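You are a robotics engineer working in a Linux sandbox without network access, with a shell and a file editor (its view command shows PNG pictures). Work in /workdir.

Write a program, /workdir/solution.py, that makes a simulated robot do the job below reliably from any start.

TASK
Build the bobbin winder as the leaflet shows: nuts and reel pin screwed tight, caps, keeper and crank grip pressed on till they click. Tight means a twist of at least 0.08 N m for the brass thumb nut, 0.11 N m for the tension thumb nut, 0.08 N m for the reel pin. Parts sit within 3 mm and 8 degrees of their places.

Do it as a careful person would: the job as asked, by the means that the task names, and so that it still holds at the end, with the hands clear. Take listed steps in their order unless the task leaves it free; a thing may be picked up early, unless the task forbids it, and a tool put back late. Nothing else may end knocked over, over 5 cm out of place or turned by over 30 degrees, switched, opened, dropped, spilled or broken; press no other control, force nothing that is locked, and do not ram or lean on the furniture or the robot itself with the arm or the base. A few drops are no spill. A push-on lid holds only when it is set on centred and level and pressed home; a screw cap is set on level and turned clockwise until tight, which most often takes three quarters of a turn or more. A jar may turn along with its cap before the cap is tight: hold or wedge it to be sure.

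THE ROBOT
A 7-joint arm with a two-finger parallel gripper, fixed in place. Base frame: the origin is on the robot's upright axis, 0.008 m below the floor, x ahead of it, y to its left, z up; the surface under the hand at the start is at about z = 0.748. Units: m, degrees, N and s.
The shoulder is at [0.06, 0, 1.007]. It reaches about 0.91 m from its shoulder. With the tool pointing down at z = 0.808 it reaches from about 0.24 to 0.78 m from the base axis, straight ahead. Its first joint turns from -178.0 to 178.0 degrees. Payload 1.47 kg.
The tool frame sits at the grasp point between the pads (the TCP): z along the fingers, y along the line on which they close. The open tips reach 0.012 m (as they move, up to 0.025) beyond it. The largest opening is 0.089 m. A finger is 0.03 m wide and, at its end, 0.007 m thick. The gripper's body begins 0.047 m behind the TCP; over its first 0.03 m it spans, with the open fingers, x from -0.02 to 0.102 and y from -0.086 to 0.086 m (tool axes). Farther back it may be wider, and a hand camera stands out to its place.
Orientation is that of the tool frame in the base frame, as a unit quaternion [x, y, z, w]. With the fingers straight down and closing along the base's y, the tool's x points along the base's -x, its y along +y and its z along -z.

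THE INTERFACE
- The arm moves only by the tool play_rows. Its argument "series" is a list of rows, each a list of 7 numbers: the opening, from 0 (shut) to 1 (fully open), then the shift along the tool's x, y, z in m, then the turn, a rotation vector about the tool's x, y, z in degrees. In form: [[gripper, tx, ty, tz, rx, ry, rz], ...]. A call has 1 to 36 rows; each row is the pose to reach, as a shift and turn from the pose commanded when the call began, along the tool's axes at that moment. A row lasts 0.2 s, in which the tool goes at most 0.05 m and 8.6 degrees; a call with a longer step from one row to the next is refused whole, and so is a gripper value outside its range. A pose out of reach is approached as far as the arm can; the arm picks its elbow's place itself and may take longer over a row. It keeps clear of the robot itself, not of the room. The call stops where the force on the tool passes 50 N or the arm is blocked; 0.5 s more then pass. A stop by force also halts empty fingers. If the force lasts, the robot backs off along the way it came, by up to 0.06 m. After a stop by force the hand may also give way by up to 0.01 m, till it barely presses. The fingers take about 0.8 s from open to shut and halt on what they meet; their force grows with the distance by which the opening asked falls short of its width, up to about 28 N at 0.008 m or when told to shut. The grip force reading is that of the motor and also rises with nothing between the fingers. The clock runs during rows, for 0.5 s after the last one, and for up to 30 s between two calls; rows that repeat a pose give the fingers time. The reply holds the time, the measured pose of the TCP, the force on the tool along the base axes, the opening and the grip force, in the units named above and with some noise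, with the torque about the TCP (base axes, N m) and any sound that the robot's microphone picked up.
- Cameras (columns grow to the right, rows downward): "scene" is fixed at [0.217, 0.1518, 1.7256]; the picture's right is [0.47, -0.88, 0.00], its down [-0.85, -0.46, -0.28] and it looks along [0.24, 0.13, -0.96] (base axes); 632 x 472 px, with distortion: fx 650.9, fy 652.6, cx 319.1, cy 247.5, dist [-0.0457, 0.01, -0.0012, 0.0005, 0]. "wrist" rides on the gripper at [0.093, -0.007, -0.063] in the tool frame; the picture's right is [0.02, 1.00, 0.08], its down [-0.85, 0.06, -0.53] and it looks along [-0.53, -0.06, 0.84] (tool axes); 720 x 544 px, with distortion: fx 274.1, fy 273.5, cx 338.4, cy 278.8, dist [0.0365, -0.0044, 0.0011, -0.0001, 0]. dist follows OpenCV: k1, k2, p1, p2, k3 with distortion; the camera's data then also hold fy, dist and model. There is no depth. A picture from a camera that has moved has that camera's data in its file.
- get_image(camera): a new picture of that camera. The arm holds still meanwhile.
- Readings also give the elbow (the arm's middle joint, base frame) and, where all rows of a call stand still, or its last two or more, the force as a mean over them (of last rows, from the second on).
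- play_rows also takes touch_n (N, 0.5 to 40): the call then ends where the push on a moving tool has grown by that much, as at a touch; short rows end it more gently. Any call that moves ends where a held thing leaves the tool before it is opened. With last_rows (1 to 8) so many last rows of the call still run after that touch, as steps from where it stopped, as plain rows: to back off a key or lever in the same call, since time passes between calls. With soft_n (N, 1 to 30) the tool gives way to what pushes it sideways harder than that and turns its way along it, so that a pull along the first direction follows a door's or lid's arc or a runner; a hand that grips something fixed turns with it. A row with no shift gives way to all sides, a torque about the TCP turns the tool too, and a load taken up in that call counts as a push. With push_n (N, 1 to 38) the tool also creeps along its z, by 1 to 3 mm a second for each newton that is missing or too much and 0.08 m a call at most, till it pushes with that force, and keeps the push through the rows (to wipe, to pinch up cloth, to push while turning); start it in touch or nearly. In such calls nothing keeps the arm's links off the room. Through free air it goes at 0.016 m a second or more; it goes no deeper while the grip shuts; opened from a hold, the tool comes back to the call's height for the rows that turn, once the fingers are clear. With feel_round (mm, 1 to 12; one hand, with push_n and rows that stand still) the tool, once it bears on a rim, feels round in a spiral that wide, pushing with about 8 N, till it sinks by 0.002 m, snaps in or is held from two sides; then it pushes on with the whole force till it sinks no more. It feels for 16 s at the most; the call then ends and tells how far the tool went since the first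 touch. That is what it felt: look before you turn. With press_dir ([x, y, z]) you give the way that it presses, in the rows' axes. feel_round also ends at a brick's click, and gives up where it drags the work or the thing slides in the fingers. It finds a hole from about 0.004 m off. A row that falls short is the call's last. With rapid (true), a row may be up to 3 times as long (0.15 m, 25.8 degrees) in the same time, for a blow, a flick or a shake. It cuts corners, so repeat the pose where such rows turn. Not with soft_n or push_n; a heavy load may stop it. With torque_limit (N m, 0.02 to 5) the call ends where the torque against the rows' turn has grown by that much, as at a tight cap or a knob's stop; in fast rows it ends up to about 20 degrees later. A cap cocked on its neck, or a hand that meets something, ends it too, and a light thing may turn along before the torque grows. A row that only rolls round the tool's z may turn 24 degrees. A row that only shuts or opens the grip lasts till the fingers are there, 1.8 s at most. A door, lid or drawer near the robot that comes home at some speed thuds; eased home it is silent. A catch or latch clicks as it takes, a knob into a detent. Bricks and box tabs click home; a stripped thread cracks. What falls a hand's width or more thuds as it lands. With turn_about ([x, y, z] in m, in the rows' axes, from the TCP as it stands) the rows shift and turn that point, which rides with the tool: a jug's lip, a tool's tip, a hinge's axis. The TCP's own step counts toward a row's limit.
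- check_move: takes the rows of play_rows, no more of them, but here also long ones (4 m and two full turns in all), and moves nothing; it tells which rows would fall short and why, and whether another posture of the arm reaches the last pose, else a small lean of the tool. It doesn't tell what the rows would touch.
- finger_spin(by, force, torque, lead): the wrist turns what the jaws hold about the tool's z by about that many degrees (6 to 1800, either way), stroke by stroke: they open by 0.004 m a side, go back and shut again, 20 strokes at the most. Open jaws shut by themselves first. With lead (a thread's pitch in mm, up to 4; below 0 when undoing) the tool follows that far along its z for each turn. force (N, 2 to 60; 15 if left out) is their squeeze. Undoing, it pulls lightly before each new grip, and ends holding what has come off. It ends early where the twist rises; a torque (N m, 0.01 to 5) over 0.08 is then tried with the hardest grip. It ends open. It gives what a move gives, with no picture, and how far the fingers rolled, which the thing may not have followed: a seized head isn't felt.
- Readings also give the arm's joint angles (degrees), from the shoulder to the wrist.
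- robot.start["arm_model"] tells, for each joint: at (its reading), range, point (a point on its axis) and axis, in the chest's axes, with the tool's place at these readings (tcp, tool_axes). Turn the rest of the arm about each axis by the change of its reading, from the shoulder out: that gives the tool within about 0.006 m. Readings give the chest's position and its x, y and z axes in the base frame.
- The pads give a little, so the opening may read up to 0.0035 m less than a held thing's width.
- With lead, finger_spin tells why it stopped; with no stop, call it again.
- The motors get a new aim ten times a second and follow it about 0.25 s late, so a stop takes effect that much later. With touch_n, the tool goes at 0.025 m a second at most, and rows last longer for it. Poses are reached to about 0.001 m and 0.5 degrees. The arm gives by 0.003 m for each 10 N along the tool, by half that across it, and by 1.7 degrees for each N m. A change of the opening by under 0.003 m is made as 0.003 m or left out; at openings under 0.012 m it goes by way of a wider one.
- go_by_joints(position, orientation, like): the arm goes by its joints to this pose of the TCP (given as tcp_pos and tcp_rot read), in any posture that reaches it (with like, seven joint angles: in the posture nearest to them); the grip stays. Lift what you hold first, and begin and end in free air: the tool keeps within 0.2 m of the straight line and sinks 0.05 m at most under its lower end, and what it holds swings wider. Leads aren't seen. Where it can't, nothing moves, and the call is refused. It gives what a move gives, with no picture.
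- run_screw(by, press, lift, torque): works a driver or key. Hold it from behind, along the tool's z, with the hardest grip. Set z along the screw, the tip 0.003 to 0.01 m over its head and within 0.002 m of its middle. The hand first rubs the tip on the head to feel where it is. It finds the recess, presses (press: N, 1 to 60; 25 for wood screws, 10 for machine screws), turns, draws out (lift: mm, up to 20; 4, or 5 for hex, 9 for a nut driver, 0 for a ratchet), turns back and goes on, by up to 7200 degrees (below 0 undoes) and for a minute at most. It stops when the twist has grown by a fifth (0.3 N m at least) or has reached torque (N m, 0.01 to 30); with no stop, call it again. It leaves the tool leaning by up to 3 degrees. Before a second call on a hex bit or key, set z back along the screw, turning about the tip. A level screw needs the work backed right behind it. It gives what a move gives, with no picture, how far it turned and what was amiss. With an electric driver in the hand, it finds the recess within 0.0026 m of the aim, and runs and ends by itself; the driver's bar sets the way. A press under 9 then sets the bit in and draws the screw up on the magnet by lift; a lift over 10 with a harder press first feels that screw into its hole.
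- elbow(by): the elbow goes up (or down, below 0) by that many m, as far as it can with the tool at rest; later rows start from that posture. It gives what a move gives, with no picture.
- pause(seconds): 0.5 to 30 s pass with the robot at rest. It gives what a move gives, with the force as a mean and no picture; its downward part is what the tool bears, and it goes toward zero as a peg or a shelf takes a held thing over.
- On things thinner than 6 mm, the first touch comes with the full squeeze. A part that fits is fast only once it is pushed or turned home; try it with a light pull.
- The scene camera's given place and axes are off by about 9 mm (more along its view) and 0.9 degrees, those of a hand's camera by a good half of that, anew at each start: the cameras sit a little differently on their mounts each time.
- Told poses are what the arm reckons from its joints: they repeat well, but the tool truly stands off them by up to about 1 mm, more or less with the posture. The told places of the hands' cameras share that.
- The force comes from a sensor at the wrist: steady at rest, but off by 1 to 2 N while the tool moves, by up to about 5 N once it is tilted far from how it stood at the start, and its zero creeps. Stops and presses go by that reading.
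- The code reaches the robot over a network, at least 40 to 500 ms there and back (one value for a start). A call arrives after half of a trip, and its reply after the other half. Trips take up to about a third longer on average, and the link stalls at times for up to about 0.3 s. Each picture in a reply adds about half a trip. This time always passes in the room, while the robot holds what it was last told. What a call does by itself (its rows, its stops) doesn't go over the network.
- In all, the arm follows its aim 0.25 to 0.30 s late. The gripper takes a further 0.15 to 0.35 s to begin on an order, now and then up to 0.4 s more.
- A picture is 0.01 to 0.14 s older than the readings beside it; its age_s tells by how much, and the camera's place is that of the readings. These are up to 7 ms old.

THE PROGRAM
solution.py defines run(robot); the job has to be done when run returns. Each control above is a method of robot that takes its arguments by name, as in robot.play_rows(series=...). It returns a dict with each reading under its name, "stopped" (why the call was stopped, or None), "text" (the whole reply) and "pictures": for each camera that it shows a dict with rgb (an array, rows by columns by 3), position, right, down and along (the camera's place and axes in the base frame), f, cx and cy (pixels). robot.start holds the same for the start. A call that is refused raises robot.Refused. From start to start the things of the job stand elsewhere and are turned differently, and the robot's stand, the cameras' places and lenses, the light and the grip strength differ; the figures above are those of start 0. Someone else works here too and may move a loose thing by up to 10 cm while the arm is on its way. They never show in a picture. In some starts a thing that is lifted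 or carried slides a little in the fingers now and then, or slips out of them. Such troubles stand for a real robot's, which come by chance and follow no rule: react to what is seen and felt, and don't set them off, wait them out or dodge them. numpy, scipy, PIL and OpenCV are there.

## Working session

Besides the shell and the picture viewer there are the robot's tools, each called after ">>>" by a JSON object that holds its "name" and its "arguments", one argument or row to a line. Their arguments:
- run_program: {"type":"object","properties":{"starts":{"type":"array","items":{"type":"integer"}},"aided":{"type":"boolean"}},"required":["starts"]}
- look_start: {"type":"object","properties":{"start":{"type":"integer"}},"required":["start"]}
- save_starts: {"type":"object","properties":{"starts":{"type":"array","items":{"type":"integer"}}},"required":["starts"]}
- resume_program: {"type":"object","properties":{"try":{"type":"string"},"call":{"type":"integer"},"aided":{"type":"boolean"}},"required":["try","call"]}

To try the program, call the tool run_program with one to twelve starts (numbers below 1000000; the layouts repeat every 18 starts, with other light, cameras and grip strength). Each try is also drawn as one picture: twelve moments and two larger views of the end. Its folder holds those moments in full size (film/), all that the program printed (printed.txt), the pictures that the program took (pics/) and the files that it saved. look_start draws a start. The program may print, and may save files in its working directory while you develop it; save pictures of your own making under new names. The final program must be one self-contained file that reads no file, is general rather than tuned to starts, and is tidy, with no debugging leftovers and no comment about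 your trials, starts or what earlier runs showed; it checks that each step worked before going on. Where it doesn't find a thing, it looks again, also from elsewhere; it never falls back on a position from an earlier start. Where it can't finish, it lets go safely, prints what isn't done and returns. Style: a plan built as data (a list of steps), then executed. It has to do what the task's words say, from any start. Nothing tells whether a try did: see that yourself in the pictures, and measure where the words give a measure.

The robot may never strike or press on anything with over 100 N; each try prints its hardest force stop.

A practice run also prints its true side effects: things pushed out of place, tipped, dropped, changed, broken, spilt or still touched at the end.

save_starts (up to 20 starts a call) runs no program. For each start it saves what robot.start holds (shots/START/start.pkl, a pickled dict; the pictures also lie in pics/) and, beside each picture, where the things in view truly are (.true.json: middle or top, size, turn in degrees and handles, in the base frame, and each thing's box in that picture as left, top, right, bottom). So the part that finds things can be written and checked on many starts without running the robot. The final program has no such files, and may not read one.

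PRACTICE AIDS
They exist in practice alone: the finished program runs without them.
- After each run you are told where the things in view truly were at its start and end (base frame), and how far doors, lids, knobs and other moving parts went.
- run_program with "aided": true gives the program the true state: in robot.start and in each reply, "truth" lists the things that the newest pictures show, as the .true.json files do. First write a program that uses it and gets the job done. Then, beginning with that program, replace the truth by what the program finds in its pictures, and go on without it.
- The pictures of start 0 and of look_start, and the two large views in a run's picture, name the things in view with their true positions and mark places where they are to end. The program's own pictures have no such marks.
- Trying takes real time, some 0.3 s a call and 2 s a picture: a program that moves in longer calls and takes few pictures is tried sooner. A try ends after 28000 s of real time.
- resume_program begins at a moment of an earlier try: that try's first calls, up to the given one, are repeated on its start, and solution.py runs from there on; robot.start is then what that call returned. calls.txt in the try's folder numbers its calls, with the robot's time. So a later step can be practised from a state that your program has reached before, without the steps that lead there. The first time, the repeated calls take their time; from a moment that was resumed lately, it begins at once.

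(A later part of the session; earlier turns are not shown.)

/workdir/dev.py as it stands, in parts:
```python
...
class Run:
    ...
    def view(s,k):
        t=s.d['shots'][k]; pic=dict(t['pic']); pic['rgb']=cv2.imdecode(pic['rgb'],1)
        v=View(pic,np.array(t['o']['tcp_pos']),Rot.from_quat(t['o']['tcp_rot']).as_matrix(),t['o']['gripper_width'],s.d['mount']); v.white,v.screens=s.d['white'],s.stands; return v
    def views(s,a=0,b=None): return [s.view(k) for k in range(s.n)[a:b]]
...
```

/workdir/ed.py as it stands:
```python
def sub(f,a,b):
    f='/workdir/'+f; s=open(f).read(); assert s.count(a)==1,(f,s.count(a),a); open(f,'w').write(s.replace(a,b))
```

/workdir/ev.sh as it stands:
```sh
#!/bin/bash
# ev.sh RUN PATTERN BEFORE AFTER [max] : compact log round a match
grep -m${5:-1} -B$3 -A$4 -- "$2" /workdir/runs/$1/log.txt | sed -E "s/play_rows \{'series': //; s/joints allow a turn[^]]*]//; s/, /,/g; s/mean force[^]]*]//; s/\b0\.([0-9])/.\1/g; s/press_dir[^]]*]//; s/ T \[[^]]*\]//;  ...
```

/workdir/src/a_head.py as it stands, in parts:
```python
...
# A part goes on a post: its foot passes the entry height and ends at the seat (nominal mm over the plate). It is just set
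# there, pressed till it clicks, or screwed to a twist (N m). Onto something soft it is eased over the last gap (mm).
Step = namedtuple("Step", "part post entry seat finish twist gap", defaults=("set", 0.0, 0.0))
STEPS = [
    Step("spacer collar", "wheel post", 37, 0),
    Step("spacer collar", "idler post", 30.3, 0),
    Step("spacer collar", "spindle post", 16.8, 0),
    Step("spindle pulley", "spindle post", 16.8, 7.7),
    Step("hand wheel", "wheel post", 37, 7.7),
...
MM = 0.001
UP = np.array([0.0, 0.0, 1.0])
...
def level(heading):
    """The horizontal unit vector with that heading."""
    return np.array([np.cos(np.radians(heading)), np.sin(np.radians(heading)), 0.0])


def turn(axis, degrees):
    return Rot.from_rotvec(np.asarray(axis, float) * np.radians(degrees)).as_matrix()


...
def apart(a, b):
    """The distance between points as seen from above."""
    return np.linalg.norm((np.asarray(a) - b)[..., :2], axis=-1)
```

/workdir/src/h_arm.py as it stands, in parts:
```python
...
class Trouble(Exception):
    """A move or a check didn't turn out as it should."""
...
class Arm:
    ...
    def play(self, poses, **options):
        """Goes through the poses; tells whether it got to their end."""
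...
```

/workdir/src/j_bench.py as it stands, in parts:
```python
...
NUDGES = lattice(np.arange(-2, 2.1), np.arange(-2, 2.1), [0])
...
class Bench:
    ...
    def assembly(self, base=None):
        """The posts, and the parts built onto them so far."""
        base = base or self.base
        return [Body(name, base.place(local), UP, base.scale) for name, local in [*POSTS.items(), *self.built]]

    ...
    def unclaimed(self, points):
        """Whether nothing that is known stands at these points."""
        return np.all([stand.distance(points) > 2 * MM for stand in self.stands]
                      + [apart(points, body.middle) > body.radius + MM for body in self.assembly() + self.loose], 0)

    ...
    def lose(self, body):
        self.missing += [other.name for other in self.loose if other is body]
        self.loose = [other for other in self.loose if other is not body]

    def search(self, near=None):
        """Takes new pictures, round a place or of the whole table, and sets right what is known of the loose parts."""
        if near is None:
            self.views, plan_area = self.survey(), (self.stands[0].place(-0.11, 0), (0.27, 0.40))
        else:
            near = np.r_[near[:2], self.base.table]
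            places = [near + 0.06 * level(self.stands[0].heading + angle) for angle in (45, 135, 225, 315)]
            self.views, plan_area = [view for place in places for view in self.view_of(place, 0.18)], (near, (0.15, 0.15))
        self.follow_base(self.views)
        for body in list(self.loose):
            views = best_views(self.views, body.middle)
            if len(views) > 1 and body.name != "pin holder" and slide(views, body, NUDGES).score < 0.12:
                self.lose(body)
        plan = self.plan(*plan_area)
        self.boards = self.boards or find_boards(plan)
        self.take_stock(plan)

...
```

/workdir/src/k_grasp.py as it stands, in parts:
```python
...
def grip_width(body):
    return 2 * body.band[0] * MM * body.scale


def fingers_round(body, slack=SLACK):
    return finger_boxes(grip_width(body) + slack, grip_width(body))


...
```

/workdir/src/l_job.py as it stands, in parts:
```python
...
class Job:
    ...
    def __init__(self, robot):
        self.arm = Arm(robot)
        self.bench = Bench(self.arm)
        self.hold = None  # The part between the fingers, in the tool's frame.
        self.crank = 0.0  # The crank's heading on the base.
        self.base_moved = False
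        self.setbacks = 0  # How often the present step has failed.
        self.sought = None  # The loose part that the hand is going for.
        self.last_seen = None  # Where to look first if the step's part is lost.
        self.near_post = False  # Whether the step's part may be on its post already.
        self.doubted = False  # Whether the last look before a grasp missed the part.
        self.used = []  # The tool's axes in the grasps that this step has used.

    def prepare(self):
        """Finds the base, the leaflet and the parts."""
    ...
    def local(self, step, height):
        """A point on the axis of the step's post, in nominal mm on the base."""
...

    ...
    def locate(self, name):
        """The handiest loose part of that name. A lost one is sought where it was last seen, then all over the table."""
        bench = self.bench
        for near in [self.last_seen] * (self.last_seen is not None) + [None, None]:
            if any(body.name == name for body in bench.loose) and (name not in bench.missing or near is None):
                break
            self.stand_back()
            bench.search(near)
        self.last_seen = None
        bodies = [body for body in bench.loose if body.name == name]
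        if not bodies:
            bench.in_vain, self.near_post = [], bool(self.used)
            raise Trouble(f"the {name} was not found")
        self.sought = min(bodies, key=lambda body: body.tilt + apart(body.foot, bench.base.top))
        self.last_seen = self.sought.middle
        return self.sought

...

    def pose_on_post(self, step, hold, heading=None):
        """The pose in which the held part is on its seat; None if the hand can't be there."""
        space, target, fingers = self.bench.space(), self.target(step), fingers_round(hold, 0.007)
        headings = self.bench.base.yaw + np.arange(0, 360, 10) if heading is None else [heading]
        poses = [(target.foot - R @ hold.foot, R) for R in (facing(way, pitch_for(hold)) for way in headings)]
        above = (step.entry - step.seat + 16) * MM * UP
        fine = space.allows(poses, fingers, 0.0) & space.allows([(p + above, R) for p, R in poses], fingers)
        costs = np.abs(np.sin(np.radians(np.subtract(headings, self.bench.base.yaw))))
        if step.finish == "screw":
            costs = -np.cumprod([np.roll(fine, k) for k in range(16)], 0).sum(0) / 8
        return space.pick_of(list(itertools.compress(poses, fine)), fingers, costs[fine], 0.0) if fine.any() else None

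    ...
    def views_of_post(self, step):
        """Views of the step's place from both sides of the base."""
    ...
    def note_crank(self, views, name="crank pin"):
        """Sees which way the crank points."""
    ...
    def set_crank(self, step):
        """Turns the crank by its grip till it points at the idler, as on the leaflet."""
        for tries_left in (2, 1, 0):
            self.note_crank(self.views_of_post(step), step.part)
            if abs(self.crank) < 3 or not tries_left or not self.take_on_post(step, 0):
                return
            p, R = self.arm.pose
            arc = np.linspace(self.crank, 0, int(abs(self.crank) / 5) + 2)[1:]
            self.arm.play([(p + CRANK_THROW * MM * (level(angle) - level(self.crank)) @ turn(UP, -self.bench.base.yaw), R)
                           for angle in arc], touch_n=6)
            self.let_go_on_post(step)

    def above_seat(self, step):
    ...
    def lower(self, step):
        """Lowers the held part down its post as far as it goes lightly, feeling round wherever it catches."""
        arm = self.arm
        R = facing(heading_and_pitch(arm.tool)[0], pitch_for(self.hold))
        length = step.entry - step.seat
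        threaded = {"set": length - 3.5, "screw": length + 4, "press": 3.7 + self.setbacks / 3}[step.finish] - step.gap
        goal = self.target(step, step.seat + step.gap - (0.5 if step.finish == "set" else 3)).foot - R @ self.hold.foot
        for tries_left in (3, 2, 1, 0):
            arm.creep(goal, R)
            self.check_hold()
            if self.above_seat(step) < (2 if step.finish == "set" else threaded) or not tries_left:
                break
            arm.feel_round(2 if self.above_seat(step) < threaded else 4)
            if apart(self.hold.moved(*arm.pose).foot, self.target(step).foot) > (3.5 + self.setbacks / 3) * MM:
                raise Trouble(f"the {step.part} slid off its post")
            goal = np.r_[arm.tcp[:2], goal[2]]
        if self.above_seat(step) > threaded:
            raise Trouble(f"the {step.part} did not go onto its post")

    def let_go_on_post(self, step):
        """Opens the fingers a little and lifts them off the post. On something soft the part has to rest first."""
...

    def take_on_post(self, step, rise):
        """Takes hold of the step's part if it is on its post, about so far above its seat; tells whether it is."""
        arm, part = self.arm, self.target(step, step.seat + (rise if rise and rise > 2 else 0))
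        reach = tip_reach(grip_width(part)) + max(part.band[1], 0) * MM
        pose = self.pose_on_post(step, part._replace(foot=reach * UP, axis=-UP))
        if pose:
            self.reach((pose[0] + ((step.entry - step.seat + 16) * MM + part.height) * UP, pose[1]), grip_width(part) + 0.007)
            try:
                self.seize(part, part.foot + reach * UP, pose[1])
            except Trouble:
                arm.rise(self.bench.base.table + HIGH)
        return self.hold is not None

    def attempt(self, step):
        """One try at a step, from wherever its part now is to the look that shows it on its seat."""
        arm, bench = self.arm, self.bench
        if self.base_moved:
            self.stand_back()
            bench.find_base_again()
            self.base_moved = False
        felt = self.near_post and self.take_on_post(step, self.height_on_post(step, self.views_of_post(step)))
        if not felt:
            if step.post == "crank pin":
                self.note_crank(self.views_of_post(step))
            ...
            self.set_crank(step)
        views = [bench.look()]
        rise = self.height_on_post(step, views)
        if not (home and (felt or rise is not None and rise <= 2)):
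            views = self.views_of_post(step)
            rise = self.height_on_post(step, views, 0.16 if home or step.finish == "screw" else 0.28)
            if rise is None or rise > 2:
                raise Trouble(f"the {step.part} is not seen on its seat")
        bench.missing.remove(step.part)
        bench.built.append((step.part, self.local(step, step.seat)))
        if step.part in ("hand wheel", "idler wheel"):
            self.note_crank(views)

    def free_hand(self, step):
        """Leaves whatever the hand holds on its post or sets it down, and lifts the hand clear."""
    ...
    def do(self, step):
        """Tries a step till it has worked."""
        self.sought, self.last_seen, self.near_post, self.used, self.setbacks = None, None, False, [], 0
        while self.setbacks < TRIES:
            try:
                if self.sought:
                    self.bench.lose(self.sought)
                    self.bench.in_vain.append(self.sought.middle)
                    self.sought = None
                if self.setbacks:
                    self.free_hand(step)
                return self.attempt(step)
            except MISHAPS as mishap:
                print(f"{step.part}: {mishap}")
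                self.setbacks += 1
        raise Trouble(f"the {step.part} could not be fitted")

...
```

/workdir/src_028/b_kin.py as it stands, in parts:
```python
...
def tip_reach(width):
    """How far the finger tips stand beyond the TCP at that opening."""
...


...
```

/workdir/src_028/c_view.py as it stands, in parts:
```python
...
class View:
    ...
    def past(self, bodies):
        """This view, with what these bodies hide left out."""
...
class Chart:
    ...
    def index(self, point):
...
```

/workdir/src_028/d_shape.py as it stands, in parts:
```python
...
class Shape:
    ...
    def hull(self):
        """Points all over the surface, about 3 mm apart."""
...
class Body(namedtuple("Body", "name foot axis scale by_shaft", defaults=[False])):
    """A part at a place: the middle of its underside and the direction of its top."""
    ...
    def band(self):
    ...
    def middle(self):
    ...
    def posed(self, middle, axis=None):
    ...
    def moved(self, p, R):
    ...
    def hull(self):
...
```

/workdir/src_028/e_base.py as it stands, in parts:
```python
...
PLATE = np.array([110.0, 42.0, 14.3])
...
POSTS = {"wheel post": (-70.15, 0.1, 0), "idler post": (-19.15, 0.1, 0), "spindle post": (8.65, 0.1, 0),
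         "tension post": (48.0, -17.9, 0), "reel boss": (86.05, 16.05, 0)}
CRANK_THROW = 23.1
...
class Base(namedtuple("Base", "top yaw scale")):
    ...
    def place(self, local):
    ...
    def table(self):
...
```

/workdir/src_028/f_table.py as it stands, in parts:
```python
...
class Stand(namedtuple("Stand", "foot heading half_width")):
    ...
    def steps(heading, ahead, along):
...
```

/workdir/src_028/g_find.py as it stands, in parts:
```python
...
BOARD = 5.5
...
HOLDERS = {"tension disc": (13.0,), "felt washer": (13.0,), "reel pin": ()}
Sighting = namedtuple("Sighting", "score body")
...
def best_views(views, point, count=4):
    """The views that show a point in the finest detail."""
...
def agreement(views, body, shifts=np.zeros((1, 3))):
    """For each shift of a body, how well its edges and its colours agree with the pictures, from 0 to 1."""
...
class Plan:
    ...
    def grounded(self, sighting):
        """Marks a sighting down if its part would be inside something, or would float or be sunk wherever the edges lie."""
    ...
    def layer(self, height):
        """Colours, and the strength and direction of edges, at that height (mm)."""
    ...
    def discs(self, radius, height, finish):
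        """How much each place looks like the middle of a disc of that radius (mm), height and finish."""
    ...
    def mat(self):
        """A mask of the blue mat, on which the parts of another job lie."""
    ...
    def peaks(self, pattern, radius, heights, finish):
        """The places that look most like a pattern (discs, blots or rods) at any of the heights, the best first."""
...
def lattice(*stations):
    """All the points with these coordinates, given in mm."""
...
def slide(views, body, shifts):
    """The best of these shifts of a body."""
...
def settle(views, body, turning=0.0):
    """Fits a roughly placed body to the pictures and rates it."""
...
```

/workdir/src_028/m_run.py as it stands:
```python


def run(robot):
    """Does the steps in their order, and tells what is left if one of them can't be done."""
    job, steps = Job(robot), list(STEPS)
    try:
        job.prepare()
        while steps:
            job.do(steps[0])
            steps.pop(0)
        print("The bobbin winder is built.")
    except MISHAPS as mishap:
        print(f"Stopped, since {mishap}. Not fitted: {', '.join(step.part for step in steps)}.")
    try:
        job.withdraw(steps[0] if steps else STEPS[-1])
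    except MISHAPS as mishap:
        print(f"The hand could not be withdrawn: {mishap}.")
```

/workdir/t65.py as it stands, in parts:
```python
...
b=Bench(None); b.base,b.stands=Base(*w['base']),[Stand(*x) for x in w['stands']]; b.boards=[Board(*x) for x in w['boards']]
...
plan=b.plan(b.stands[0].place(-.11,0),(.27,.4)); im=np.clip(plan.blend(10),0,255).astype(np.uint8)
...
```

View /workdir/v/a.png

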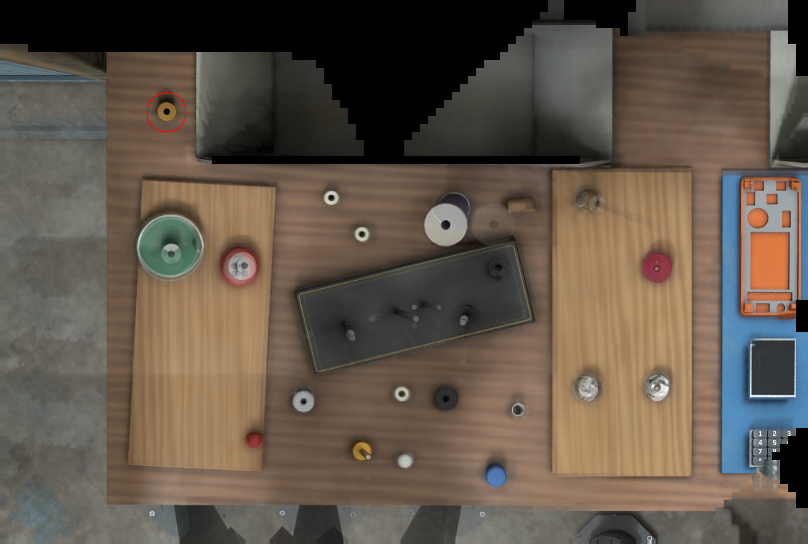

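```bash
cd /workdir; cat >> t65.py <<'E'
i=np.round(i).astype(int); sc=b.base.scale; print(sc,b.views[0].white)
for h in (8,10,12):
    hsv,e=plan.layer(h); sl=np.s_[i[0]-12:i[0]+13,i[1]-12:i[1]+13]
    print(h,plan.discs(8.9*sc,h,'brass')[sl].max(),plan.mat[sl].max(),hsv[i[0],i[1]+5:i[1]+10].T, b.unclaimed(c))
print(plan.peaks(plan.discs,sc*8.9,sc*(10.7+np.array([0,BOARD,PLATE[2]])),'brass')*1e3)
print([(t[0],np.round(t[1]*1e3)) for t in w['loose'] if apart(t[1],c)<.05])
E
python3 t65.py 34 3042 | tail -15
```

```text
[398.56 159.92] [1.44] [ True] [0.44 0.64 0.93] (np.float64(-135.43941885611494), np.float64(0.21215022620462484))
[364.46  10.76] [0.] [ True] [0.4  0.58 0.93] (np.float64(-134.82207507693406), np.float64(-0.36152838370741075))
1.033926797263817 [179. 182. 175.]
8 0.78678226 0 [[37.66 36.47 35.   31.41 24.77]
 [ 0.64  0.62  0.57  0.61  0.39]
 [ 0.8   0.8   0.77  0.46  0.39]] True
10 0.8003517 0 [[36.59 36.06 35.78 32.56 26.17]
 [ 0.63  0.62  0.59  0.61  0.42]
 [ 0.81  0.8   0.79  0.52  0.37]] True
12 0.7515906 0 [[36.31 35.66 36.34 33.38 27.67]
 [ 0.63  0.62  0.6   0.58  0.47]
 [ 0.81  0.82  0.79  0.62  0.37]] True
[[444.8  604.79 747.68]
 [325.47 232.35 747.68]]
[('pin holder', array([445., 604., 748.]))]
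```

```bash
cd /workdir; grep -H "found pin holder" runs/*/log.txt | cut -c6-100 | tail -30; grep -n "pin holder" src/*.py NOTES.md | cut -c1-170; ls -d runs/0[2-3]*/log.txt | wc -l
```

```text
025_start975/log.txt:# found pin holder [747.6  182.8  745.22] tilt 0
026_start1803/log.txt:# found pin holder [748.31 183.19 745.5 ] tilt 0
026_start1810/log.txt:# found pin holder [ 525.76 -302.28  757.71] tilt 0
026_start1847/log.txt:# found pin holder [662.31 184.56 752.64] tilt 0
026_start1861/log.txt:# found pin holder [567.49  37.79 756.82] tilt 0
026_start1879/log.txt:# found pin holder [566.71  36.82 756.44] tilt 0
026_start911/log.txt:# found pin holder [662.9  184.61 752.93] tilt 0
026_start975/log.txt:# found pin holder [747.44 182.9  745.3 ] tilt 0
028_start3011/log.txt:# found pin holder [700.11 115.23 745.25] tilt 0
028_start3016/log.txt:# found pin holder [ 525.17 -303.53  757.83] tilt 0
028_start3017/log.txt:# found pin holder [662.6  185.04 752.81] tilt 0
028_start3018/log.txt:# found pin holder [603.67 246.55 754.54] tilt 0
028_start3020/log.txt:# found pin holder [ 530.24 -340.55  741.54] tilt 0
028_start3021/log.txt:# found pin holder [ 565.89 -271.49  742.52] tilt 0
028_start3022/log.txt:# found pin holder [689.74 143.48 750.29] tilt 0
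028_start3023/log.txt:# found pin holder [ 468.61 -417.15  752.25] tilt 0
029_start3026/log.txt:# found pin holder [ 462.97 -467.47  744.64] tilt 0
029_start3027/log.txt:# found pin holder [747.91 182.76 745.13] tilt 0
029_start3028/log.txt:# found pin holder [697.56 236.42 749.13] tilt 0
029_start3029/log.txt:# found pin holder [699.89 115.32 744.76] tilt 0
029_start3031/log.txt:# found pin holder [566.84  37.04 756.55] tilt 0
034_start3034/log.txt:# found pin holder [ 525.51 -302.61  757.91] tilt 0
034_start3035/log.txt:# found pin holder [662.74 184.61 753.02] tilt 0
034_start3036/log.txt:# found pin holder [601.7  245.71 753.05] tilt 0
034_start3038/log.txt:# found pin holder [ 530.81 -340.35  741.35] tilt 0
034_start3039/log.txt:# found pin holder [ 565.83 -271.76  742.22] tilt 0
034_start3040/log.txt:# found pin holder [689.96 143.11 750.39] tilt 0
034_start3041/log.txt:# found pin holder [ 467.78 -416.21  751.48] tilt 0
034_start3042/log.txt:# found pin holder [444.99 603.99 751.56] tilt 0
034_start3046/log.txt:# found pin holder [697.27 236.54 749.05] tilt 0
src/d_shape.py:124:    "pin holder": ring(3.3, 9.3, 7.5, "wood"),
src/g_find.py:41:    "pin holder": ((9.3, 7.5, "wood"), (8, 4, "wood")),
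src/g_find.py:321:    return sightings if name in (*HOLDERS, "pin holder") else [plan.grounded(sighting) for sighting in sightings]
src/j_bench.py:184:        for name in set(names) - {"pin holder"}:
src/j_bench.py:214:                      if body.name != "pin holder" and all(apart(body.middle, place) > 0.015 for place in visited)]
src/j_bench.py:232:        self.missing = [name for name in self.missing if name != "pin holder"]
src/j_bench.py:263:            if len(views) > 1 and body.name != "pin holder" and slide(views, body, NUDGES).score < 0.12:
src/l_job.py:32:        self.bench.missing = [step.part for step in STEPS] + ["pin holder"]
src/l_job.py:150:            bench.pedestals.append(Body("pin holder", np.r_[body.foot[:2], bench.ground(body.foot) + MM], UP, body.scale))
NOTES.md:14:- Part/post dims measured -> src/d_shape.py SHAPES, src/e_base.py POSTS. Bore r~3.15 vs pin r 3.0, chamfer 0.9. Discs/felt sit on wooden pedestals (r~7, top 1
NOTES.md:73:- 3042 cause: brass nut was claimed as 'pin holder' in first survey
108
```

```bash
cd /workdir; cat > t66.py <<'E'
from dev import *
for f in sorted(glob.glob('runs/02[89]_*/shots.pkl')+glob.glob('runs/034*/shots.pkl')):
    n,st=f[5:8],f[14:-10]; r=Run(int(n),st); w=r.d['states'][0]; V=[r.view(k) for k in range(7,21)]
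    L=[Body(*t) for t in w['loose']]; out=[]
    for B in L:
        if B.name in('pin holder','brass thumb nut','spindle pulley','crank grip'):
            sc=[max(settle(V,Body(nm,np.r_[B.middle[:2],B.hull()[:,2].min()+dz],UP,B.scale)).score for dz in (0,.004)) for nm in ('pin holder','brass thumb nut')]
            out.append('%s %.2f %.2f|%.2f'%(B.name[-4:],*sc,agreement(best_views(V,B.middle),B)[0]))
    print(st,*sorted(out),sep='  ')
E
python3 t66.py
```

```text
3011   nut 0.18 0.68|0.60  grip 0.07 0.03|0.24  lder 0.47 0.04|0.47  lley 0.11 0.54|0.54
3014   nut 0.36 0.37|0.37  grip 0.08 0.01|0.29  lley 0.15 0.48|0.50
3016   nut 0.32 0.65|0.62  grip 0.09 0.02|0.48  lder 0.66 0.09|0.65  lley 0.17 0.37|0.46
3017   nut 0.26 0.65|0.62  grip 0.10 0.01|0.30  lder 0.40 0.07|0.40  lley 0.13 0.50|0.54
3018   nut 0.15 0.68|0.57  grip 0.07 0.02|0.46  lder 0.35 0.13|0.33  lley 0.14 0.56|0.61
3019   nut 0.23 0.57|0.56  grip 0.05 0.01|0.39  lley 0.11 0.48|0.49
3020   nut 0.21 0.57|0.46  grip 0.05 0.01|0.30  lder 0.31 0.05|0.32  lley 0.16 0.25|0.33
3021   nut 0.37 0.62|0.55  grip 0.07 0.01|0.37  lder 0.41 0.09|0.40  lley 0.21 0.48|0.53
3022   nut 0.16 0.70|0.54  grip 0.08 0.01|0.37  lder 0.40 0.07|0.40  lley 0.12 0.35|0.39
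3023   nut 0.18 0.67|0.62  grip 0.06 0.02|0.31  lder 0.65 0.11|0.63  lley 0.10 0.51|0.58
3024   nut 0.18 0.78|0.76  grip 0.09 0.01|0.33  lley 0.09 0.41|0.46
3025   nut 0.31 0.67|0.62  grip 0.05 0.01|0.31  lley 0.15 0.45|0.47
3026   nut 0.23 0.62|0.55  grip 0.08 0.01|0.33  lder 0.49 0.13|0.49  lley 0.13 0.45|0.53
3027   nut 0.37 0.46|0.44  grip 0.07 0.01|0.19  lder 0.50 0.09|0.49  lley 0.11 0.40|0.54
3028   nut 0.42 0.55|0.54  grip 0.06 0.00|0.42  lder 0.66 0.11|0.67  lley 0.17 0.28|0.34
3029   nut 0.23 0.69|0.60  grip 0.05 0.01|0.37  lder 0.42 0.10|0.43  lley 0.13 0.50|0.50
3030   nut 0.20 0.68|0.65  grip 0.07 0.02|0.52  lley 0.10 0.46|0.56
3031   nut 0.27 0.55|0.53  grip 0.07 0.02|0.36  lder 0.56 0.12|0.56  lley 0.09 0.39|0.51
3032   nut 0.23 0.48|0.45  grip 0.08 0.03|0.25  lley 0.13 0.41|0.40
3033   nut 0.12 0.53|0.51  grip 0.07 0.01|0.18  lley 0.09 0.38|0.50
3034   nut 0.18 0.70|0.66  grip 0.08 0.01|0.38  lder 0.64 0.07|0.64  lley 0.07 0.46|0.58
3035   nut 0.20 0.64|0.57  grip 0.08 0.01|0.29  lder 0.52 0.08|0.49  lley 0.22 0.36|0.31
3036   nut 0.13 0.65|0.63  grip 0.07 0.02|0.42  lder 0.31 0.04|0.20  lley 0.13 0.56|0.58
3037   nut 0.21 0.62|0.62  grip 0.06 0.03|0.29  lley 0.10 0.50|0.50
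3038   nut 0.22 0.57|0.57  grip 0.06 0.01|0.46  lder 0.34 0.04|0.32  lley 0.09 0.44|0.57
3039   nut 0.21 0.67|0.58  grip 0.07 0.00|0.43  lder 0.44 0.08|0.45  lley 0.21 0.45|0.52
3040   nut 0.19 0.70|0.59  grip 0.08 0.01|0.46  lder 0.34 0.04|0.35  lley 0.12 0.39|0.48
3041   nut 0.19 0.69|0.69  lder 0.62 0.14|0.60  lley 0.10 0.55|0.67
3042  grip 0.06 0.01|0.35  lder 0.82 0.68|0.81  lley 0.27 0.39|0.49
3046   nut 0.25 0.67|0.67  grip 0.06 0.02|0.40  lder 0.60 0.20|0.59  lley 0.09 0.39|0.42
```

```bash
cd /workdir; cp -r src src_034; python3 - <<'E'
from ed import sub
sub('src/g_find.py','''    return sightings if name in (*HOLDERS, "pin holder") else [plan.grounded(sighting) for sighting in sightings]
''','''    if name == "pin holder":  # It must not take the place of a part that looks like it.
        return [Sighting(0.7 * score, body) for score, body in sightings]
    return sightings if name in HOLDERS else [plan.grounded(sighting) for sighting in sightings]
''')
sub('src/j_bench.py','''        self.missing += [other.name for other in self.loose if other is body]
''','''        self.missing += [other.name for other in self.loose if other is body and body.name != "pin holder"]
''')
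sub('src/j_bench.py','''    def search(self, near=None):
        """Takes new pictures, round a place or of the whole table, and sets right what is known of the loose parts."""
''','''    def search(self, near=None, afresh=False):
        """Takes new pictures, round a place or of the whole table, and sets right or renews what is known of the loose parts."""
''')
sub('src/j_bench.py','''            if len(views) > 1 and body.name''','''            if afresh or len(views) > 1 and body.name''')
sub('src/l_job.py','''        for near in [self.last_seen] * (self.last_seen is not None) + [None, None]:
''','''        for near, afresh in [(self.last_seen, False)] * (self.last_seen is not None) + [(None, False), (None, True)]:
''')
sub('src/l_job.py','''            bench.search(near)
''','''            bench.search(near, afresh)
''')
E
cat x_run.py | head -70; grep -n "crank\|STEP" runs/034_start3036/log.txt | cut -c1-100 | sed -n 1,40p; python3 t47.py "hand wheel:034:3036:0"
```

```text
_run=run; _do=Job.do; _prep=Job.prepare; STATES=[]; JOBS=[]
def do(job,step):
    r=job.arm.robot; r.say('STEP',step.part); STATES.append(copy.deepcopy(dict(state(job.bench),n=r.n))); return _do(job,step)
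def prep(job):
    JOBS.append(job); _prep(job)
    if job.bench.missing: print('missing',job.bench.missing)
    for x in job.bench.loose: job.arm.robot.say('found',x.name,x.middle*1e3,'tilt %.0f'%x.tilt)
Job.do=do; Job.prepare=prep
def _wrap(name,before=None,after=None):
    f=getattr(Job,name)
    def g(job,*a,**k):
        if before: job.arm.robot.say(*before(job,*a))
        o=f(job,*a,**k)
        if after: job.arm.robot.say(*after(job,o,*a))
        return o
    setattr(Job,name,g)
_wrap('take',before=lambda j,b,g:('take',b.name,0,'[] hold',g.hold.foot*1e3,np.round(heading_and_pitch(g.pose[1]))))
_wrap('shift_on_table',after=lambda j,o,b:('seen',o[:2]*1e3))
_wrap('note_crank',after=lambda j,o,*a:('crank %.1f'%j.crank,))
_wrap('lower',after=lambda j,o,s:('left %.2f'%j.above_seat(s),))
_wrap('screw',after=lambda j,o,s:('total %.0f'%o,))
_wrap('height_on_post',after=lambda j,o,*a:('onpost',o))
_att=Job.attempt
def attempt(job,step):
    try: return _att(job,step)
    except MISHAPS as e: job.arm.robot.say('TROUBLE',e); raise
Job.attempt=attempt
def run(robot):
    robot=Spy(robot)
    try: _run(robot); JOBS[0].bench.look()
    finally: robot.dump(states=STATES,**state(JOBS[0].bench))
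import os
_N=int(''.join(c for c in os.getcwd().split('start')[-1] if c.isdigit()) or 0) if 'start' in os.getcwd() else 0
if 900<=_N<1800:
    _rng=np.random.default_rng(_N); _travel=Job.travel; _drops=set(_rng.choice(19,5,replace=False))|({15} if _N%2 else set())
    def travel(job,space,pose):
        k=len(STATES)-1
        if job.hold and k in _drops:
            _drops.discard(k); job.arm.lift_elbow(); way=space.route(pose,0.0,room_for(job.hold))
            if way:
                job.arm.follow(way[:1+int(len(way)*_rng.uniform(.25,.85))]); job.arm.grip(job.arm.width+.008); job.arm.grip(0)
                job.arm.robot.say('DROPPED',job.hold.name); raise Trouble('the held thing left the tool')
        return _travel(job,space,pose)
    Job.travel=travel
if 1800<=_N<2700:
    _rng=np.random.default_rng(_N); _travel=Job.travel; _drops=set(_rng.choice(19,5,replace=False))|({15} if _N%2 else set())
    def travel(job,space,pose):
        k=len(STATES)-1
        if job.hold and k in _drops:
            _drops.discard(k); b=job.bench
            for spot in b.free_spots(b.base.top,max(job.hold.radius,job.hold.height/2),False):
                P=[]
                for h in _rng.uniform(0,360,4):
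                    R=facing(h,-60); t=job.hold.moved(0,R); P.append((spot-np.r_[t.middle[:2],min(t.hull()[:,2].min(),-.027)-.004],R))
                P=space.pick_of(P,fingers_round(job.hold),least=.004)
                if P and space.route(P,0.0,room_for(job.hold)):
                    _travel(job,space,P); job.arm.grip(job.arm.width+.008); job.arm.rise(job.arm.tcp[2]+.05); job.arm.grip(0)
                    job.arm.robot.say('DROPPED',job.hold.name); raise Trouble('the held thing left the tool')
        return _travel(job,space,pose)
    Job.travel=travel
66:# found crank grip [525.15 351.85 749.76] tilt 90
78:# STEP spacer collar
103:# STEP spacer collar
126:# STEP spacer collar
152:# STEP spindle pulley
173:# STEP hand wheel
203:# crank 2.4
204:# STEP idler wheel
225:# crank 3.0
226:# STEP brass thumb nut
349:# STEP idler cap
379:# STEP crank grip
386:# crank 4.4
387:# take crank grip 0 [] hold [-13.57   0.    25.54] [-199.   10.]
412:# take crank grip 0 [] hold [ 5.    0.   30.66] [-230.    0.]
448:# crank 8.1
466:# crank 7.3
469:# STEP bobbin
492:# STEP bobbin keeper
524:# STEP tension disc
548:# STEP tension disc
573:# STEP tension spring
615:# STEP tension thumb nut
707:# STEP reel pin
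791:# STEP felt washer
814:# STEP thread reel
834:# STEP reel cap
hand wheel:034:3036:0
   2 141 40 [0.433, 0.464, 0.758] 0 -46.0
   148 148 1 [0.402, 0.362, 0.818] 0 -43.0
   157 737 60 [0.402, 0.361, 0.778] 0 -42.0
```

```bash
cd /workdir; W=200 ./ev.sh 034_start3036 "crank 8.1" 2 22; grep -h "^# crank" runs/029*/log.txt runs/034*/log.txt | awk '{printf "%s ", $3}'; for r in runs/02[89]_* runs/034_*; do echo -n "${r: -4}: "; sed -n '/STEP crank grip/,/STEP bobbin$/p' $r/log.txt | grep "^# crank" | awk '{printf "%s ", $3}'; echo -n " | "; done
```

```text
376 t797 22} [.4213,.361,.8474] h75 p-0 F [.3,.9,-1.2] w .0889 .1 J102,33,-63 
377 PIC 61
# crank 8.1
378 t800 2} [.421,.3609,.8689] h75 p-0 F [.4,1.1,-1.1] w .0889 .1 J104,31,-66 
379 t802 2} [.4211,.3606,.8688] h75 p-0 F [.3,1.1,-1.3] w .02 .0 J104,31,-66 
380 t803 elbow {by: .2} [.4214,.3612,.869] h75 p-0 F [.4,.9,-1.3] w .02 .1 J84,19,-42 out of reach,approached as far as the arm can: row 1
381 t806 12} [.4193,.3469,.8617] h-214 p-0 F [.5,.9,-1.3] w .02 .0 J73,15,-30 
382 t810 16,touch_n: 5} [.4197,.347,.8148] h-214 p-0 F [.6,.8,-1.4] w .02 .0 J71,20,-28 
383 t812 5,touch_n: 5} [.4189,.3475,.8061] h-214 p-0 F [.5,.9,-1.2] w .02 .0 J72,21,-29 
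384 t814 2} [.419,.3477,.8063] h-214 p0 F [.3,1.2,-1.1] w .0132 27.6 J72,21,-29 
385 t815 2,touch_n: 6} [.4184,.3469,.8067] h-214 p-0 F [3.7,5.1,-1.3] w .0132 27.6 J73,21,-29 
386 t816 1} [.4177,.346,.8071] h-214 p0 F [2.9,4.5,-1.8] w .0132 27.9 J73,21,-29 
387 t818 2} [.4177,.346,.8069] h-214 p0 F [.4,1.1,-1.4] w .0205 .0 J73,21,-29 
388 t820 3} [.4175,.3446,.843] h-214 p0 F [.2,.9,-1.2] w .0205 .0 J74,16,-31 
389 t821 3} [.4173,.345,.8692] h-214 p0 F [.3,.9,-1.4] w .0205 .1 J74,13,-32 
390 t824 2} [.4174,.3452,.8693] h-214 p-0 F [.3,.8,-1.3] w .0889 .1 J74,13,-32 
391 t827 13} [.4105,.3359,.8462] h-135 p-0 F [.3,.9,-1.1] w .0889 .0 J63,13,-20 
392 PIC 62
393 t833 22} [.422,.3613,.8463] h75 p-0 F [.2,.8,-1.3] w .0889 .1 J83,21,-41 
394 PIC 63
# crank 7.3
395 PIC 64
# onpost .0
# STEP bobbin
# take bobbin 0 [] hold [ 0. 0. 26.59] [80. 0.]
-1.8 -1.1 -1.7 -1.8 -6.3 -3.4 -2.5 -1.4 -1.7 -1.3 -1.9 -1.5 4.7 5.6 4.2 8.3 0.4 1.7 2.2 2.4 3.8 -0.5 0.8 -1.0 -1.8 -0.9 -4.4 -1.6 -1.7 -1.5 -3.1 -2.0 0.6 -1.2 -0.8 -1.3 1.8 1.7 1.8 -5.3 -0.2 -1.9 -1.1 -1.1 -0.9 0.6 0.8 1.2 0.9 3.2 -0.8 1.2 1.6 1.7 -0.1 2.4 3.0 4.4 8.1 7.3 -0.5 -1.2 -0.4 -0.5 1.2 -0.1 1.3 2.0 -5.7 -3.8 -4.3 -4.8 -0.4 4.3 3.8 3.9 4.2 -0.1 0.6 -0.1 -0.3 -1.0 0.0 0.2 -0.2 -0.7 0.2 -0.3 3011: -0.4 -2.7  | 3014: 3.0 2.2  | 3016: 0.6 -0.8  | 3017: 1.4 -3.3 -0.4  | 3018: -0.8 -3.3 0.9  | 3019: -1.1 3.1 0.7  | 3020: 0.3 0.7 0.6 0.4 0.4 0.1 1.2 3.0  | 3021: -0.9 -1.2  | 3022: 0.1 1.9  | 3023: -1.4 -0.6 -0.7  | 3024: -1.7 -1.8 -6.3 -3.4 -2.5  | 3025: -1.3 -1.9 -1.5  | 3026: 4.2 8.3 0.4  | 3027: 2.4 3.8 -0.5  | 3028:  | 3029: -0.9 -4.4  | 3030: -1.5 -3.1 -2.0  | 3031: -0.8 -1.3  | 3032: 1.8 -5.3 -0.2  | 3033: -1.1 -0.9  | 3034: 1.2 0.9 3.2 -0.8  | 3035: 1.7 -0.1  | 3036: 4.4 8.1 7.3  | 3037: -0.4 -0.5  | 3038: 1.3 2.0  | 3039: -4.3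 -4.8 -0.4  | 3040: 3.9 4.2 -0.1  | 3041: -0.3 -1.0  | 3042:  | 3046: 0.2 -0.3  | 
```

```bash
cd /workdir; for r in runs/02[3-9]_*/log.txt runs/034_*/log.txt; do python3 - $r <<'E'
import sys,re,numpy as np
L=open(sys.argv[1]).read().split('\n'); c=None
g=lambda l:(np.array(eval(re.search(r'\} (\[.*?\])',l)[1])),np.array(eval(re.search(r'F (\[.*?\])',l)[1])),np.array(eval(re.search(r'T (\[.*?\])',l)[1])))
for i,l in enumerate(L):
    if l.startswith('# crank'): c=l[8:]
    if "'touch_n': 6}" in l:
        (p,F,T),(q,G,U)=g(L[i-1]),g(l); cmd=np.hypot(*eval(re.search(r"\(\d+, (\[.*?\])",l)[1])[1:3])
        nxt=next((m[8:] for m in L[i:] if m.startswith('# crank')),'')
        print(sys.argv[1][14:-8],c[:6],'->',nxt[:6],'cmd %.1f went %.1f F %.1f'%(cmd*1e3,np.hypot(*(q-p)[:2])*1e3,np.hypot(*(G-F)[:2])),'STOP'*('stopped' in l),end=' | ')
E
done; grep tight runs/034_start3036/printed.txt
```

```text
86 5.0490 -> 0.7487 cmd 2.0 went 1.7 F 1.6  | 103 -3.357 -> -0.285 cmd 1.4 went 0.5 F 1.6  | 924 -3.939 -> -0.713 cmd 1.6 went 0.9 F 1.3  | 975 3.1894 -> 0.8575 cmd 1.3 went 0.7 F 1.1  | 1833 -3.358 -> -0.659 cmd 1.4 went 1.8 F 1.1  | 1861 -4.693 -> 0.1617 cmd 1.9 went 1.8 F 1.4  | 1879 -4.495 -> -1.073 cmd 1.8 went 1.4 F 1.9  | 1891 -3.299 -> 0.1865 cmd 1.3 went 1.3 F 1.3  | 3017 -3.3 -> -0.4 cmd 1.3 went 0.5 F 1.1  | 3018 -3.3 -> 0.9 cmd 1.3 went 1.1 F 1.5  | 3019 3.1 -> 0.7 cmd 1.2 went 1.3 F 1.3  | 3024 -6.3 -> -3.4 cmd 2.5 went 1.8 F 1.6  | 3024 -3.4 -> -2.5 cmd 1.4 went 0.7 F 1.4  | 3026 8.3 -> 0.4 cmd 3.3 went 1.3 F 3.4  | 3027 3.8 -> -0.5 cmd 1.5 went 1.2 F 1.2  | 3030 -3.1 -> -2.0 cmd 1.3 went 1.3 F 1.6  | 3034 3.2 -> -0.8 cmd 1.3 went 1.1 F 1.6  | 3036 8.1 -> 7.3 cmd 3.2 went 1.0 F 5.2  | 3039 -4.8 -> -0.4 cmd 1.9 went 1.8 F 1.2  | brass thumb nut: tight at 0.16 N m
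tension thumb nut: tight at 0.23 N m
reel pin: tight at 0.17 N m
```

```bash
cd /workdir; python3 - <<'E'
from ed import sub
sub('src/l_job.py','''        headings = self.bench.base.yaw + np.arange(0, 360, 10) if heading is None else [heading]
''','''        along = self.bench.base.yaw + self.crank * (step.post == "crank pin")
        headings = along + np.arange(0, 360, 10) if heading is None else [heading]
''')
sub('src/l_job.py','''np.subtract(headings, self.bench.base.yaw))))''','''np.subtract(headings, along))))''')
sub('src/l_job.py','''        for tries_left in (2, 1, 0):
            self.note_crank(self.views_of_post(step), step.part)
            if abs(self.crank) < 3 or not tries_left or not self.take_on_post(step, 0):
                return
            p, R = self.arm.pose
            arc = np.linspace(self.crank, 0, int(abs(self.crank) / 5) + 2)[1:]
            self.arm.play([(p + CRANK_THROW * MM * (level(angle) - level(self.crank)) @ turn(UP, -self.bench.base.yaw), R)
                           for angle in arc], touch_n=6)
            self.let_go_on_post(step)
''','''        for tries_left in (3, 2, 1, 0):
            self.note_crank(self.views_of_post(step), step.part)
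            if abs(self.crank) < 3 or not tries_left or not self.take_on_post(step, 0):
                break
            axis, (p, R) = self.bench.base.place(POSTS["wheel post"]), self.arm.pose
            swings = [turn(UP, angle) for angle in np.linspace(0, -self.crank, int(abs(self.crank) / 5) + 2)[1:]]
            self.arm.play([(axis + swing @ (p - axis), swing @ R) for swing in swings], touch_n=6)
            self.let_go_on_post(step)
        if abs(self.crank) > 7:
            raise Trouble("the crank does not point at the idler")
''')
E
cat src/k_grasp.py | sed -n 1,110p; sed -n '/def pick_of/,/def /p' src/i_space.py
```

```text
# ---- Grasps ----

# Half the width of a pad.
PAD = 0.015
# How much wider than a part the fingers open to go round it.
SLACK = 0.010
# The least and the most that the hand can pitch close to the table.
PITCHES = (-60, 24)
# How far a part is lifted before it is carried.
LIFT = 0.025
Grasp = namedtuple("Grasp", "pose hold slack")


def grip_width(body):
    return 2 * body.band[0] * MM * body.scale


def fingers_round(body, slack=SLACK):
    return finger_boxes(grip_width(body) + slack, grip_width(body))


def tip_corners(body, slack=SLACK):
    """Points on the ends of the fingers, both shut on a part and opened round it."""
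    half = grip_width(body) / 2 / MM + np.array([1, slack / 2 / MM + 8])
    return lattice((-15, 0, 15), np.r_[half, -half], [tip_reach(grip_width(body)) / MM])


def bounds(body):
    """A box round a body."""
    points = body.hull()
    return np.array([[points.min(0), points.max(0)]])


def leeway(hold):
    """The further room (mm) that a long part needs below it, in case it slides down between the fingers."""
    return max(hold.band[2] - hold.band[1] - 10, 0)


def room_for(hold):
    """A box round a carried part."""
    return bounds(hold) + [[0], [leeway(hold) * MM]] * UP


def squared(hold):
    """A part between the fingers as it lies once they have shut on it."""
    return hold.posed(hold.middle * [1, 0, 1], hold.axis * [1, 0, 1])


def pitch_for(hold, tilt=0.0):
    """The pitch of the hand, nearest to straight down, at which a held part has that tilt."""
    upright = np.degrees(np.arctan2(-hold.axis[0], -hold.axis[2]))
    return min(wrap(upright + tilt), wrap(upright - tilt), key=abs)


def best_pitch(hold, tilt):
    """The nearest that the hand can come to that pitch close to the table."""
    return np.clip(pitch_for(hold, tilt), PITCHES[0] - 36 * hold.by_shaft, PITCHES[1])


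def hover(grasp):
    """The pose short of a grasp from which the fingers slide round the part."""
    p, R = grasp.pose
    return p - R[:, 2] * (tip_reach(grip_width(grasp.hold)) - bounds(grasp.hold)[0, 0, 2] + 0.016), R


def lean_left(hold, tilt):
    """How far a held part stays from that tilt at the hand's best pitch, as a share of what it would fall back from."""
    lean = pitch_for(hold, tilt) - best_pitch(hold, tilt)
    return abs(lean / (tilt - np.degrees(np.arctan2(grip_width(hold), hold.height))))


def can_rest(hold, tilt):
    """Whether a held part can be set down at that tilt without the fingers touching down first."""
    tips, part = ((points @ facing(0, best_pitch(hold, tilt))[2]).min() for points in (tip_corners(hold), hold.hull()))
    return lean_left(hold, tilt) < 0.72 and tips > part - 0.0015 * (hold.height < 0.005)


def approaches(body, tilt):
    """Yields the tool's axes, with a cost, in which a part can be taken so as to be set down at that tilt."""
    if 1 < body.tilt < 179:
        headings = {bearing(body.axis) + side + skew: abs(skew) / 4 for side in (0, 180) for skew in (0, -7, 7, -14, 14)}
    else:
        headings = dict.fromkeys(range(0, 360, 10), 0.0)
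    for (heading, cost), pitch in itertools.product(headings.items(), range(PITCHES[0], PITCHES[1], 10)):
        R = facing(heading, pitch)
        lean = lean_left(body.within(0, R), tilt)
        if lean < 0.7:
            yield R, cost + 6 * lean + (pitch != 0) + max(pitch / 10, -pitch / 20)


def grasps_with(space, body, tilt, slack):
    """Yields the grasps for which the fingers open by that slack, the best first."""
    _, low, high = body.band
    half, tip, fingers = (high - low) / 2 * MM * body.scale, tip_reach(grip_width(body)), fingers_round(body, slack)
    seats = np.array([(x * MM, 0, tip - depth) for x in (0, -5, 5, -9, 9, -12, 12)
                      for depth in (half, *MM * np.array([-2, -1, 0, 0.5, 1, 2, 3, 4, 6, 8]))])
    R, costs = (np.array(column) for column in zip(*approaches(body, tilt)))
    p = body.at((low + high) / 2) - seats @ R.transpose(0, 2, 1)
    band = seats[:, None] + np.linspace(-half, half, 21)[:, None] * (body.axis @ R)[:, None, None]
    margin = np.minimum(PAD - np.abs(band[..., 0]), tip - band[..., 2])
    covered = (margin > -1e-5).mean(-1) * 2 * half
    corners = p[:, :, None] + (tip_corners(body, slack) @ R.transpose(0, 2, 1))[:, None]
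    above = (corners[..., 2] - space.ground(corners)).min(-1)
    fine = (covered > min(0.003, 0.8 * half)) & (margin.max(-1) > min(0.25 * slack, 0.8 * half)) & (above > 0.2 * MM)
    if body.tilt == 0:
        fine &= corners[..., 2].min(-1) > body.at(min(low - 0.1, max(low - 1, 1.2)))[2]
    by_an_edge = sum((corners[..., 2] < space.ground(corners, gap)).any(-1) for gap in (2.5 * MM, 5 * MM))
    costs = (3 * ramp(covered, min(2 * half, 0.010), 0) + ramp(margin.max(-1), 0.005, 0.002) + 2 * ramp(above, 1.3 * MM, 0)
    def pick_of(self, poses, fingers, costs=0.0, least=0.0008):
        """The roomiest and handiest of these poses, or None if the hand can be in none."""
        p, R = (np.array(column) for column in zip(*poses))
        q, fine = self.postures(p, R)
        room = np.full(len(p), -1.0)
        room[fine] = self.clearance(p[fine], R[fine], fingers) if fine.any() else []
        costs = costs + self.awkwardness(q, room)
        return poses[np.where(room > least, costs, np.inf).argmin()] if room.max() > least else None

    def awkwardness(self, q, room):
```

```bash
cd /workdir; python3 - <<'E'
from ed import sub
sub('src/a_head.py','''# there, pressed till it clicks, or screwed to a twist (N m). Onto something soft it is eased over the last gap (mm).
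''','''# there, pressed till it clicks, or screwed to a twist (N m). Onto something soft it is eased over the last gap (mm).
# Steps that take a part off again are added to the plan when they are called for.
''')
sub('src/l_job.py','''        self.used = []  # The tool's axes in the grasps that this step has used.
''','''        self.used = []  # The tool's axes in the grasps that this step has used.
        self.remedies = 0  # How often parts have been taken off to be fitted anew.
''')
sub('src/l_job.py','''    def pose_on_post(self, step, hold, heading=None):
        """The pose in which the held part is on its seat; None if the hand can't be there."""
        space, target, fingers = self.bench.space(), self.target(step), fingers_round(hold, 0.007)
''','''    def pose_on_post(self, step, hold, heading=None, shift=0.0):
        """The pose in which the held part is on its seat, or off it by that shift; None if the hand can't be there."""
        space, foot, fingers = self.bench.space(), self.target(step).foot + shift, fingers_round(hold, 0.007)
''')
sub('src/l_job.py','''        poses = [(target.foot - R @ hold.foot, R) for R in''','''        poses = [(foot - R @ hold.foot, R) for R in''')
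sub('src/l_job.py','''    def take_on_post(self, step, rise):
        """Takes hold of the step's part if it is on its post, about so far above its seat; tells whether it is."""
        arm, part = self.arm, self.target(step, step.seat + (rise if rise and rise > 2 else 0))
        reach = tip_reach(grip_width(part)) + max(part.band[1], 0) * MM
        pose = self.pose_on_post(step, part._replace(foot=reach * UP, axis=-UP))
''','''    def shift_on_post(self, step, views):
        """How far off its seat, sideways or down, the pictures show the part; None if they don't show it there."""
        target = self.target(step)
        others = [body for body in self.bench.assembly() if body.name != step.part and apart(body.foot, target.foot) < 0.02]
        views = [view.past(others) for view in views]
        score, seen = max((slide(views, target.posed(target.middle + shift), NUDGES)
                           for shift in lattice(*[np.arange(-15, 16, 5)] * 2, (0, -4))), key=lambda sighting: sighting.score)
        return seen.foot - target.foot if score > 0.2 else None

    def remedy(self, step):
        """The steps that are called for if this one has pushed the soft part under it off its seat."""
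        under, views = STEPS[STEPS.index(step) - 1], self.views_of_post(step)
        shifts = self.shift_on_post(step, views), self.shift_on_post(under, [view.past([self.target(step)]) for view in views])
        if all(shift is None or np.linalg.norm(shift) < 3.5 * MM for shift in shifts):
            return []
        print(f"{step.part}: the {under.part} is off its seat")
        self.remedies += 1
        return [step._replace(finish="off"), under._replace(finish="off"), under, step] * (self.remedies < 4)

    def take_off(self, step):
        """One try at taking a part off its post, if it is still there, and at finding it on the table."""
        bench = self.bench
        bench.missing += [name for name, _ in bench.built if name == step.part]
        bench.built = [entry for entry in bench.built if entry[0] != step.part]
        shift = self.shift_on_post(step, self.views_of_post(step))
        self.near_post = shift is not None and self.take_on_post(step, 0, shift)
        self.free_hand(step)
        self.locate(step.part)
        return []

    def take_on_post(self, step, rise, shift=0.0):
        """Takes hold of the step's part if it is on its post, about so far above or off its seat; tells whether it is."""
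        arm, part = self.arm, self.target(step, step.seat + (rise if rise and rise > 2 else 0)).moved(shift, np.eye(3))
        reach = tip_reach(grip_width(part)) + max(part.band[1], 0) * MM
        pose = self.pose_on_post(step, part._replace(foot=reach * UP, axis=-UP), shift=shift)
''')
sub('src/l_job.py','''        """One try at a step, from wherever its part now is to the look that shows it on its seat."""
''','''        """One try at a step, from wherever its part now is to the look that shows it on its seat; gives any remedy."""
''')
sub('src/l_job.py','''        bench.missing.remove(step.part)
        bench.built.append((step.part, self.local(step, step.seat)))
        if step.part in ("hand wheel", "idler wheel"):
            self.note_crank(views)
''','''        remedy = self.remedy(step) if step.gap else []
        bench.missing.remove(step.part)
        bench.built.append((step.part, self.local(step, step.seat)))
        if step.part in ("hand wheel", "idler wheel"):
            self.note_crank(views)
        return remedy
''')
sub('src/l_job.py','''        """Tries a step till it has worked."""
''','''        """Tries a step till it has worked; gives the further steps that it calls for."""
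''')
sub('src/l_job.py','''                return self.attempt(step)
''','''                return self.take_off(step) if step.finish == "off" else self.attempt(step)
''')
sub('src/m_run.py','''            job.do(steps[0])
            steps.pop(0)
''','''            steps[:1] = job.do(steps[0])
''')
sub('src/m_run.py','''for step in steps)}.")''','''for step in steps if step.finish != 'off')}.")''')
E
grep -n -B3 -A8 "crank pin was not seen" runs/034_start3039/log.txt | cut -c1-110 | head -50
```

```text
163-122 t232 r265 play_rows {'series': (24, [0.2755, 0.0186, -0.0001, -0.0307, -0.141, 0.4513, 163.4216])} [0.
164-123 t234 r266 play_rows {'series': (8, [0.2755, -0.005, -0.0019, 0.0309, -0.402, 0.1369, 46.5901])} [0.516
165-124 PIC 36
166:# TROUBLE the crank pin was not seen
167-125 t236 r267 play_rows {'series': (4, [0.2755, -0.0001, 0.0001, -0.0434, 0.0, 0.0, 0.0])} [0.5157, 0.1458
168-126 t238 r268 play_rows {'series': (2, [1.0, 0.0, 0.0, 0.0, 0.0, 0.0, 0.0])} [0.5158, 0.1458, 0.8579] h75 
169-127 t240 r270 play_rows {'series': (6, [1.0, -0.0694, -0.0227, 0.0032, 0.0813, 0.0813, -14.9537])} [0.5559
170-128 PIC 37
171-129 t243 r271 play_rows {'series': (7, [1.0, 0.0016, 0.0931, 0.0005, 0.3647, -0.2799, -14.8378])} [0.4627,
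172-130 PIC 38
173-131 t245 r273 play_rows {'series': (7, [1.0, 0.0813, 0.0221, -0.0015, -0.2937, 0.3698, -0.1372])} [0.4622,
174-132 PIC 39
```

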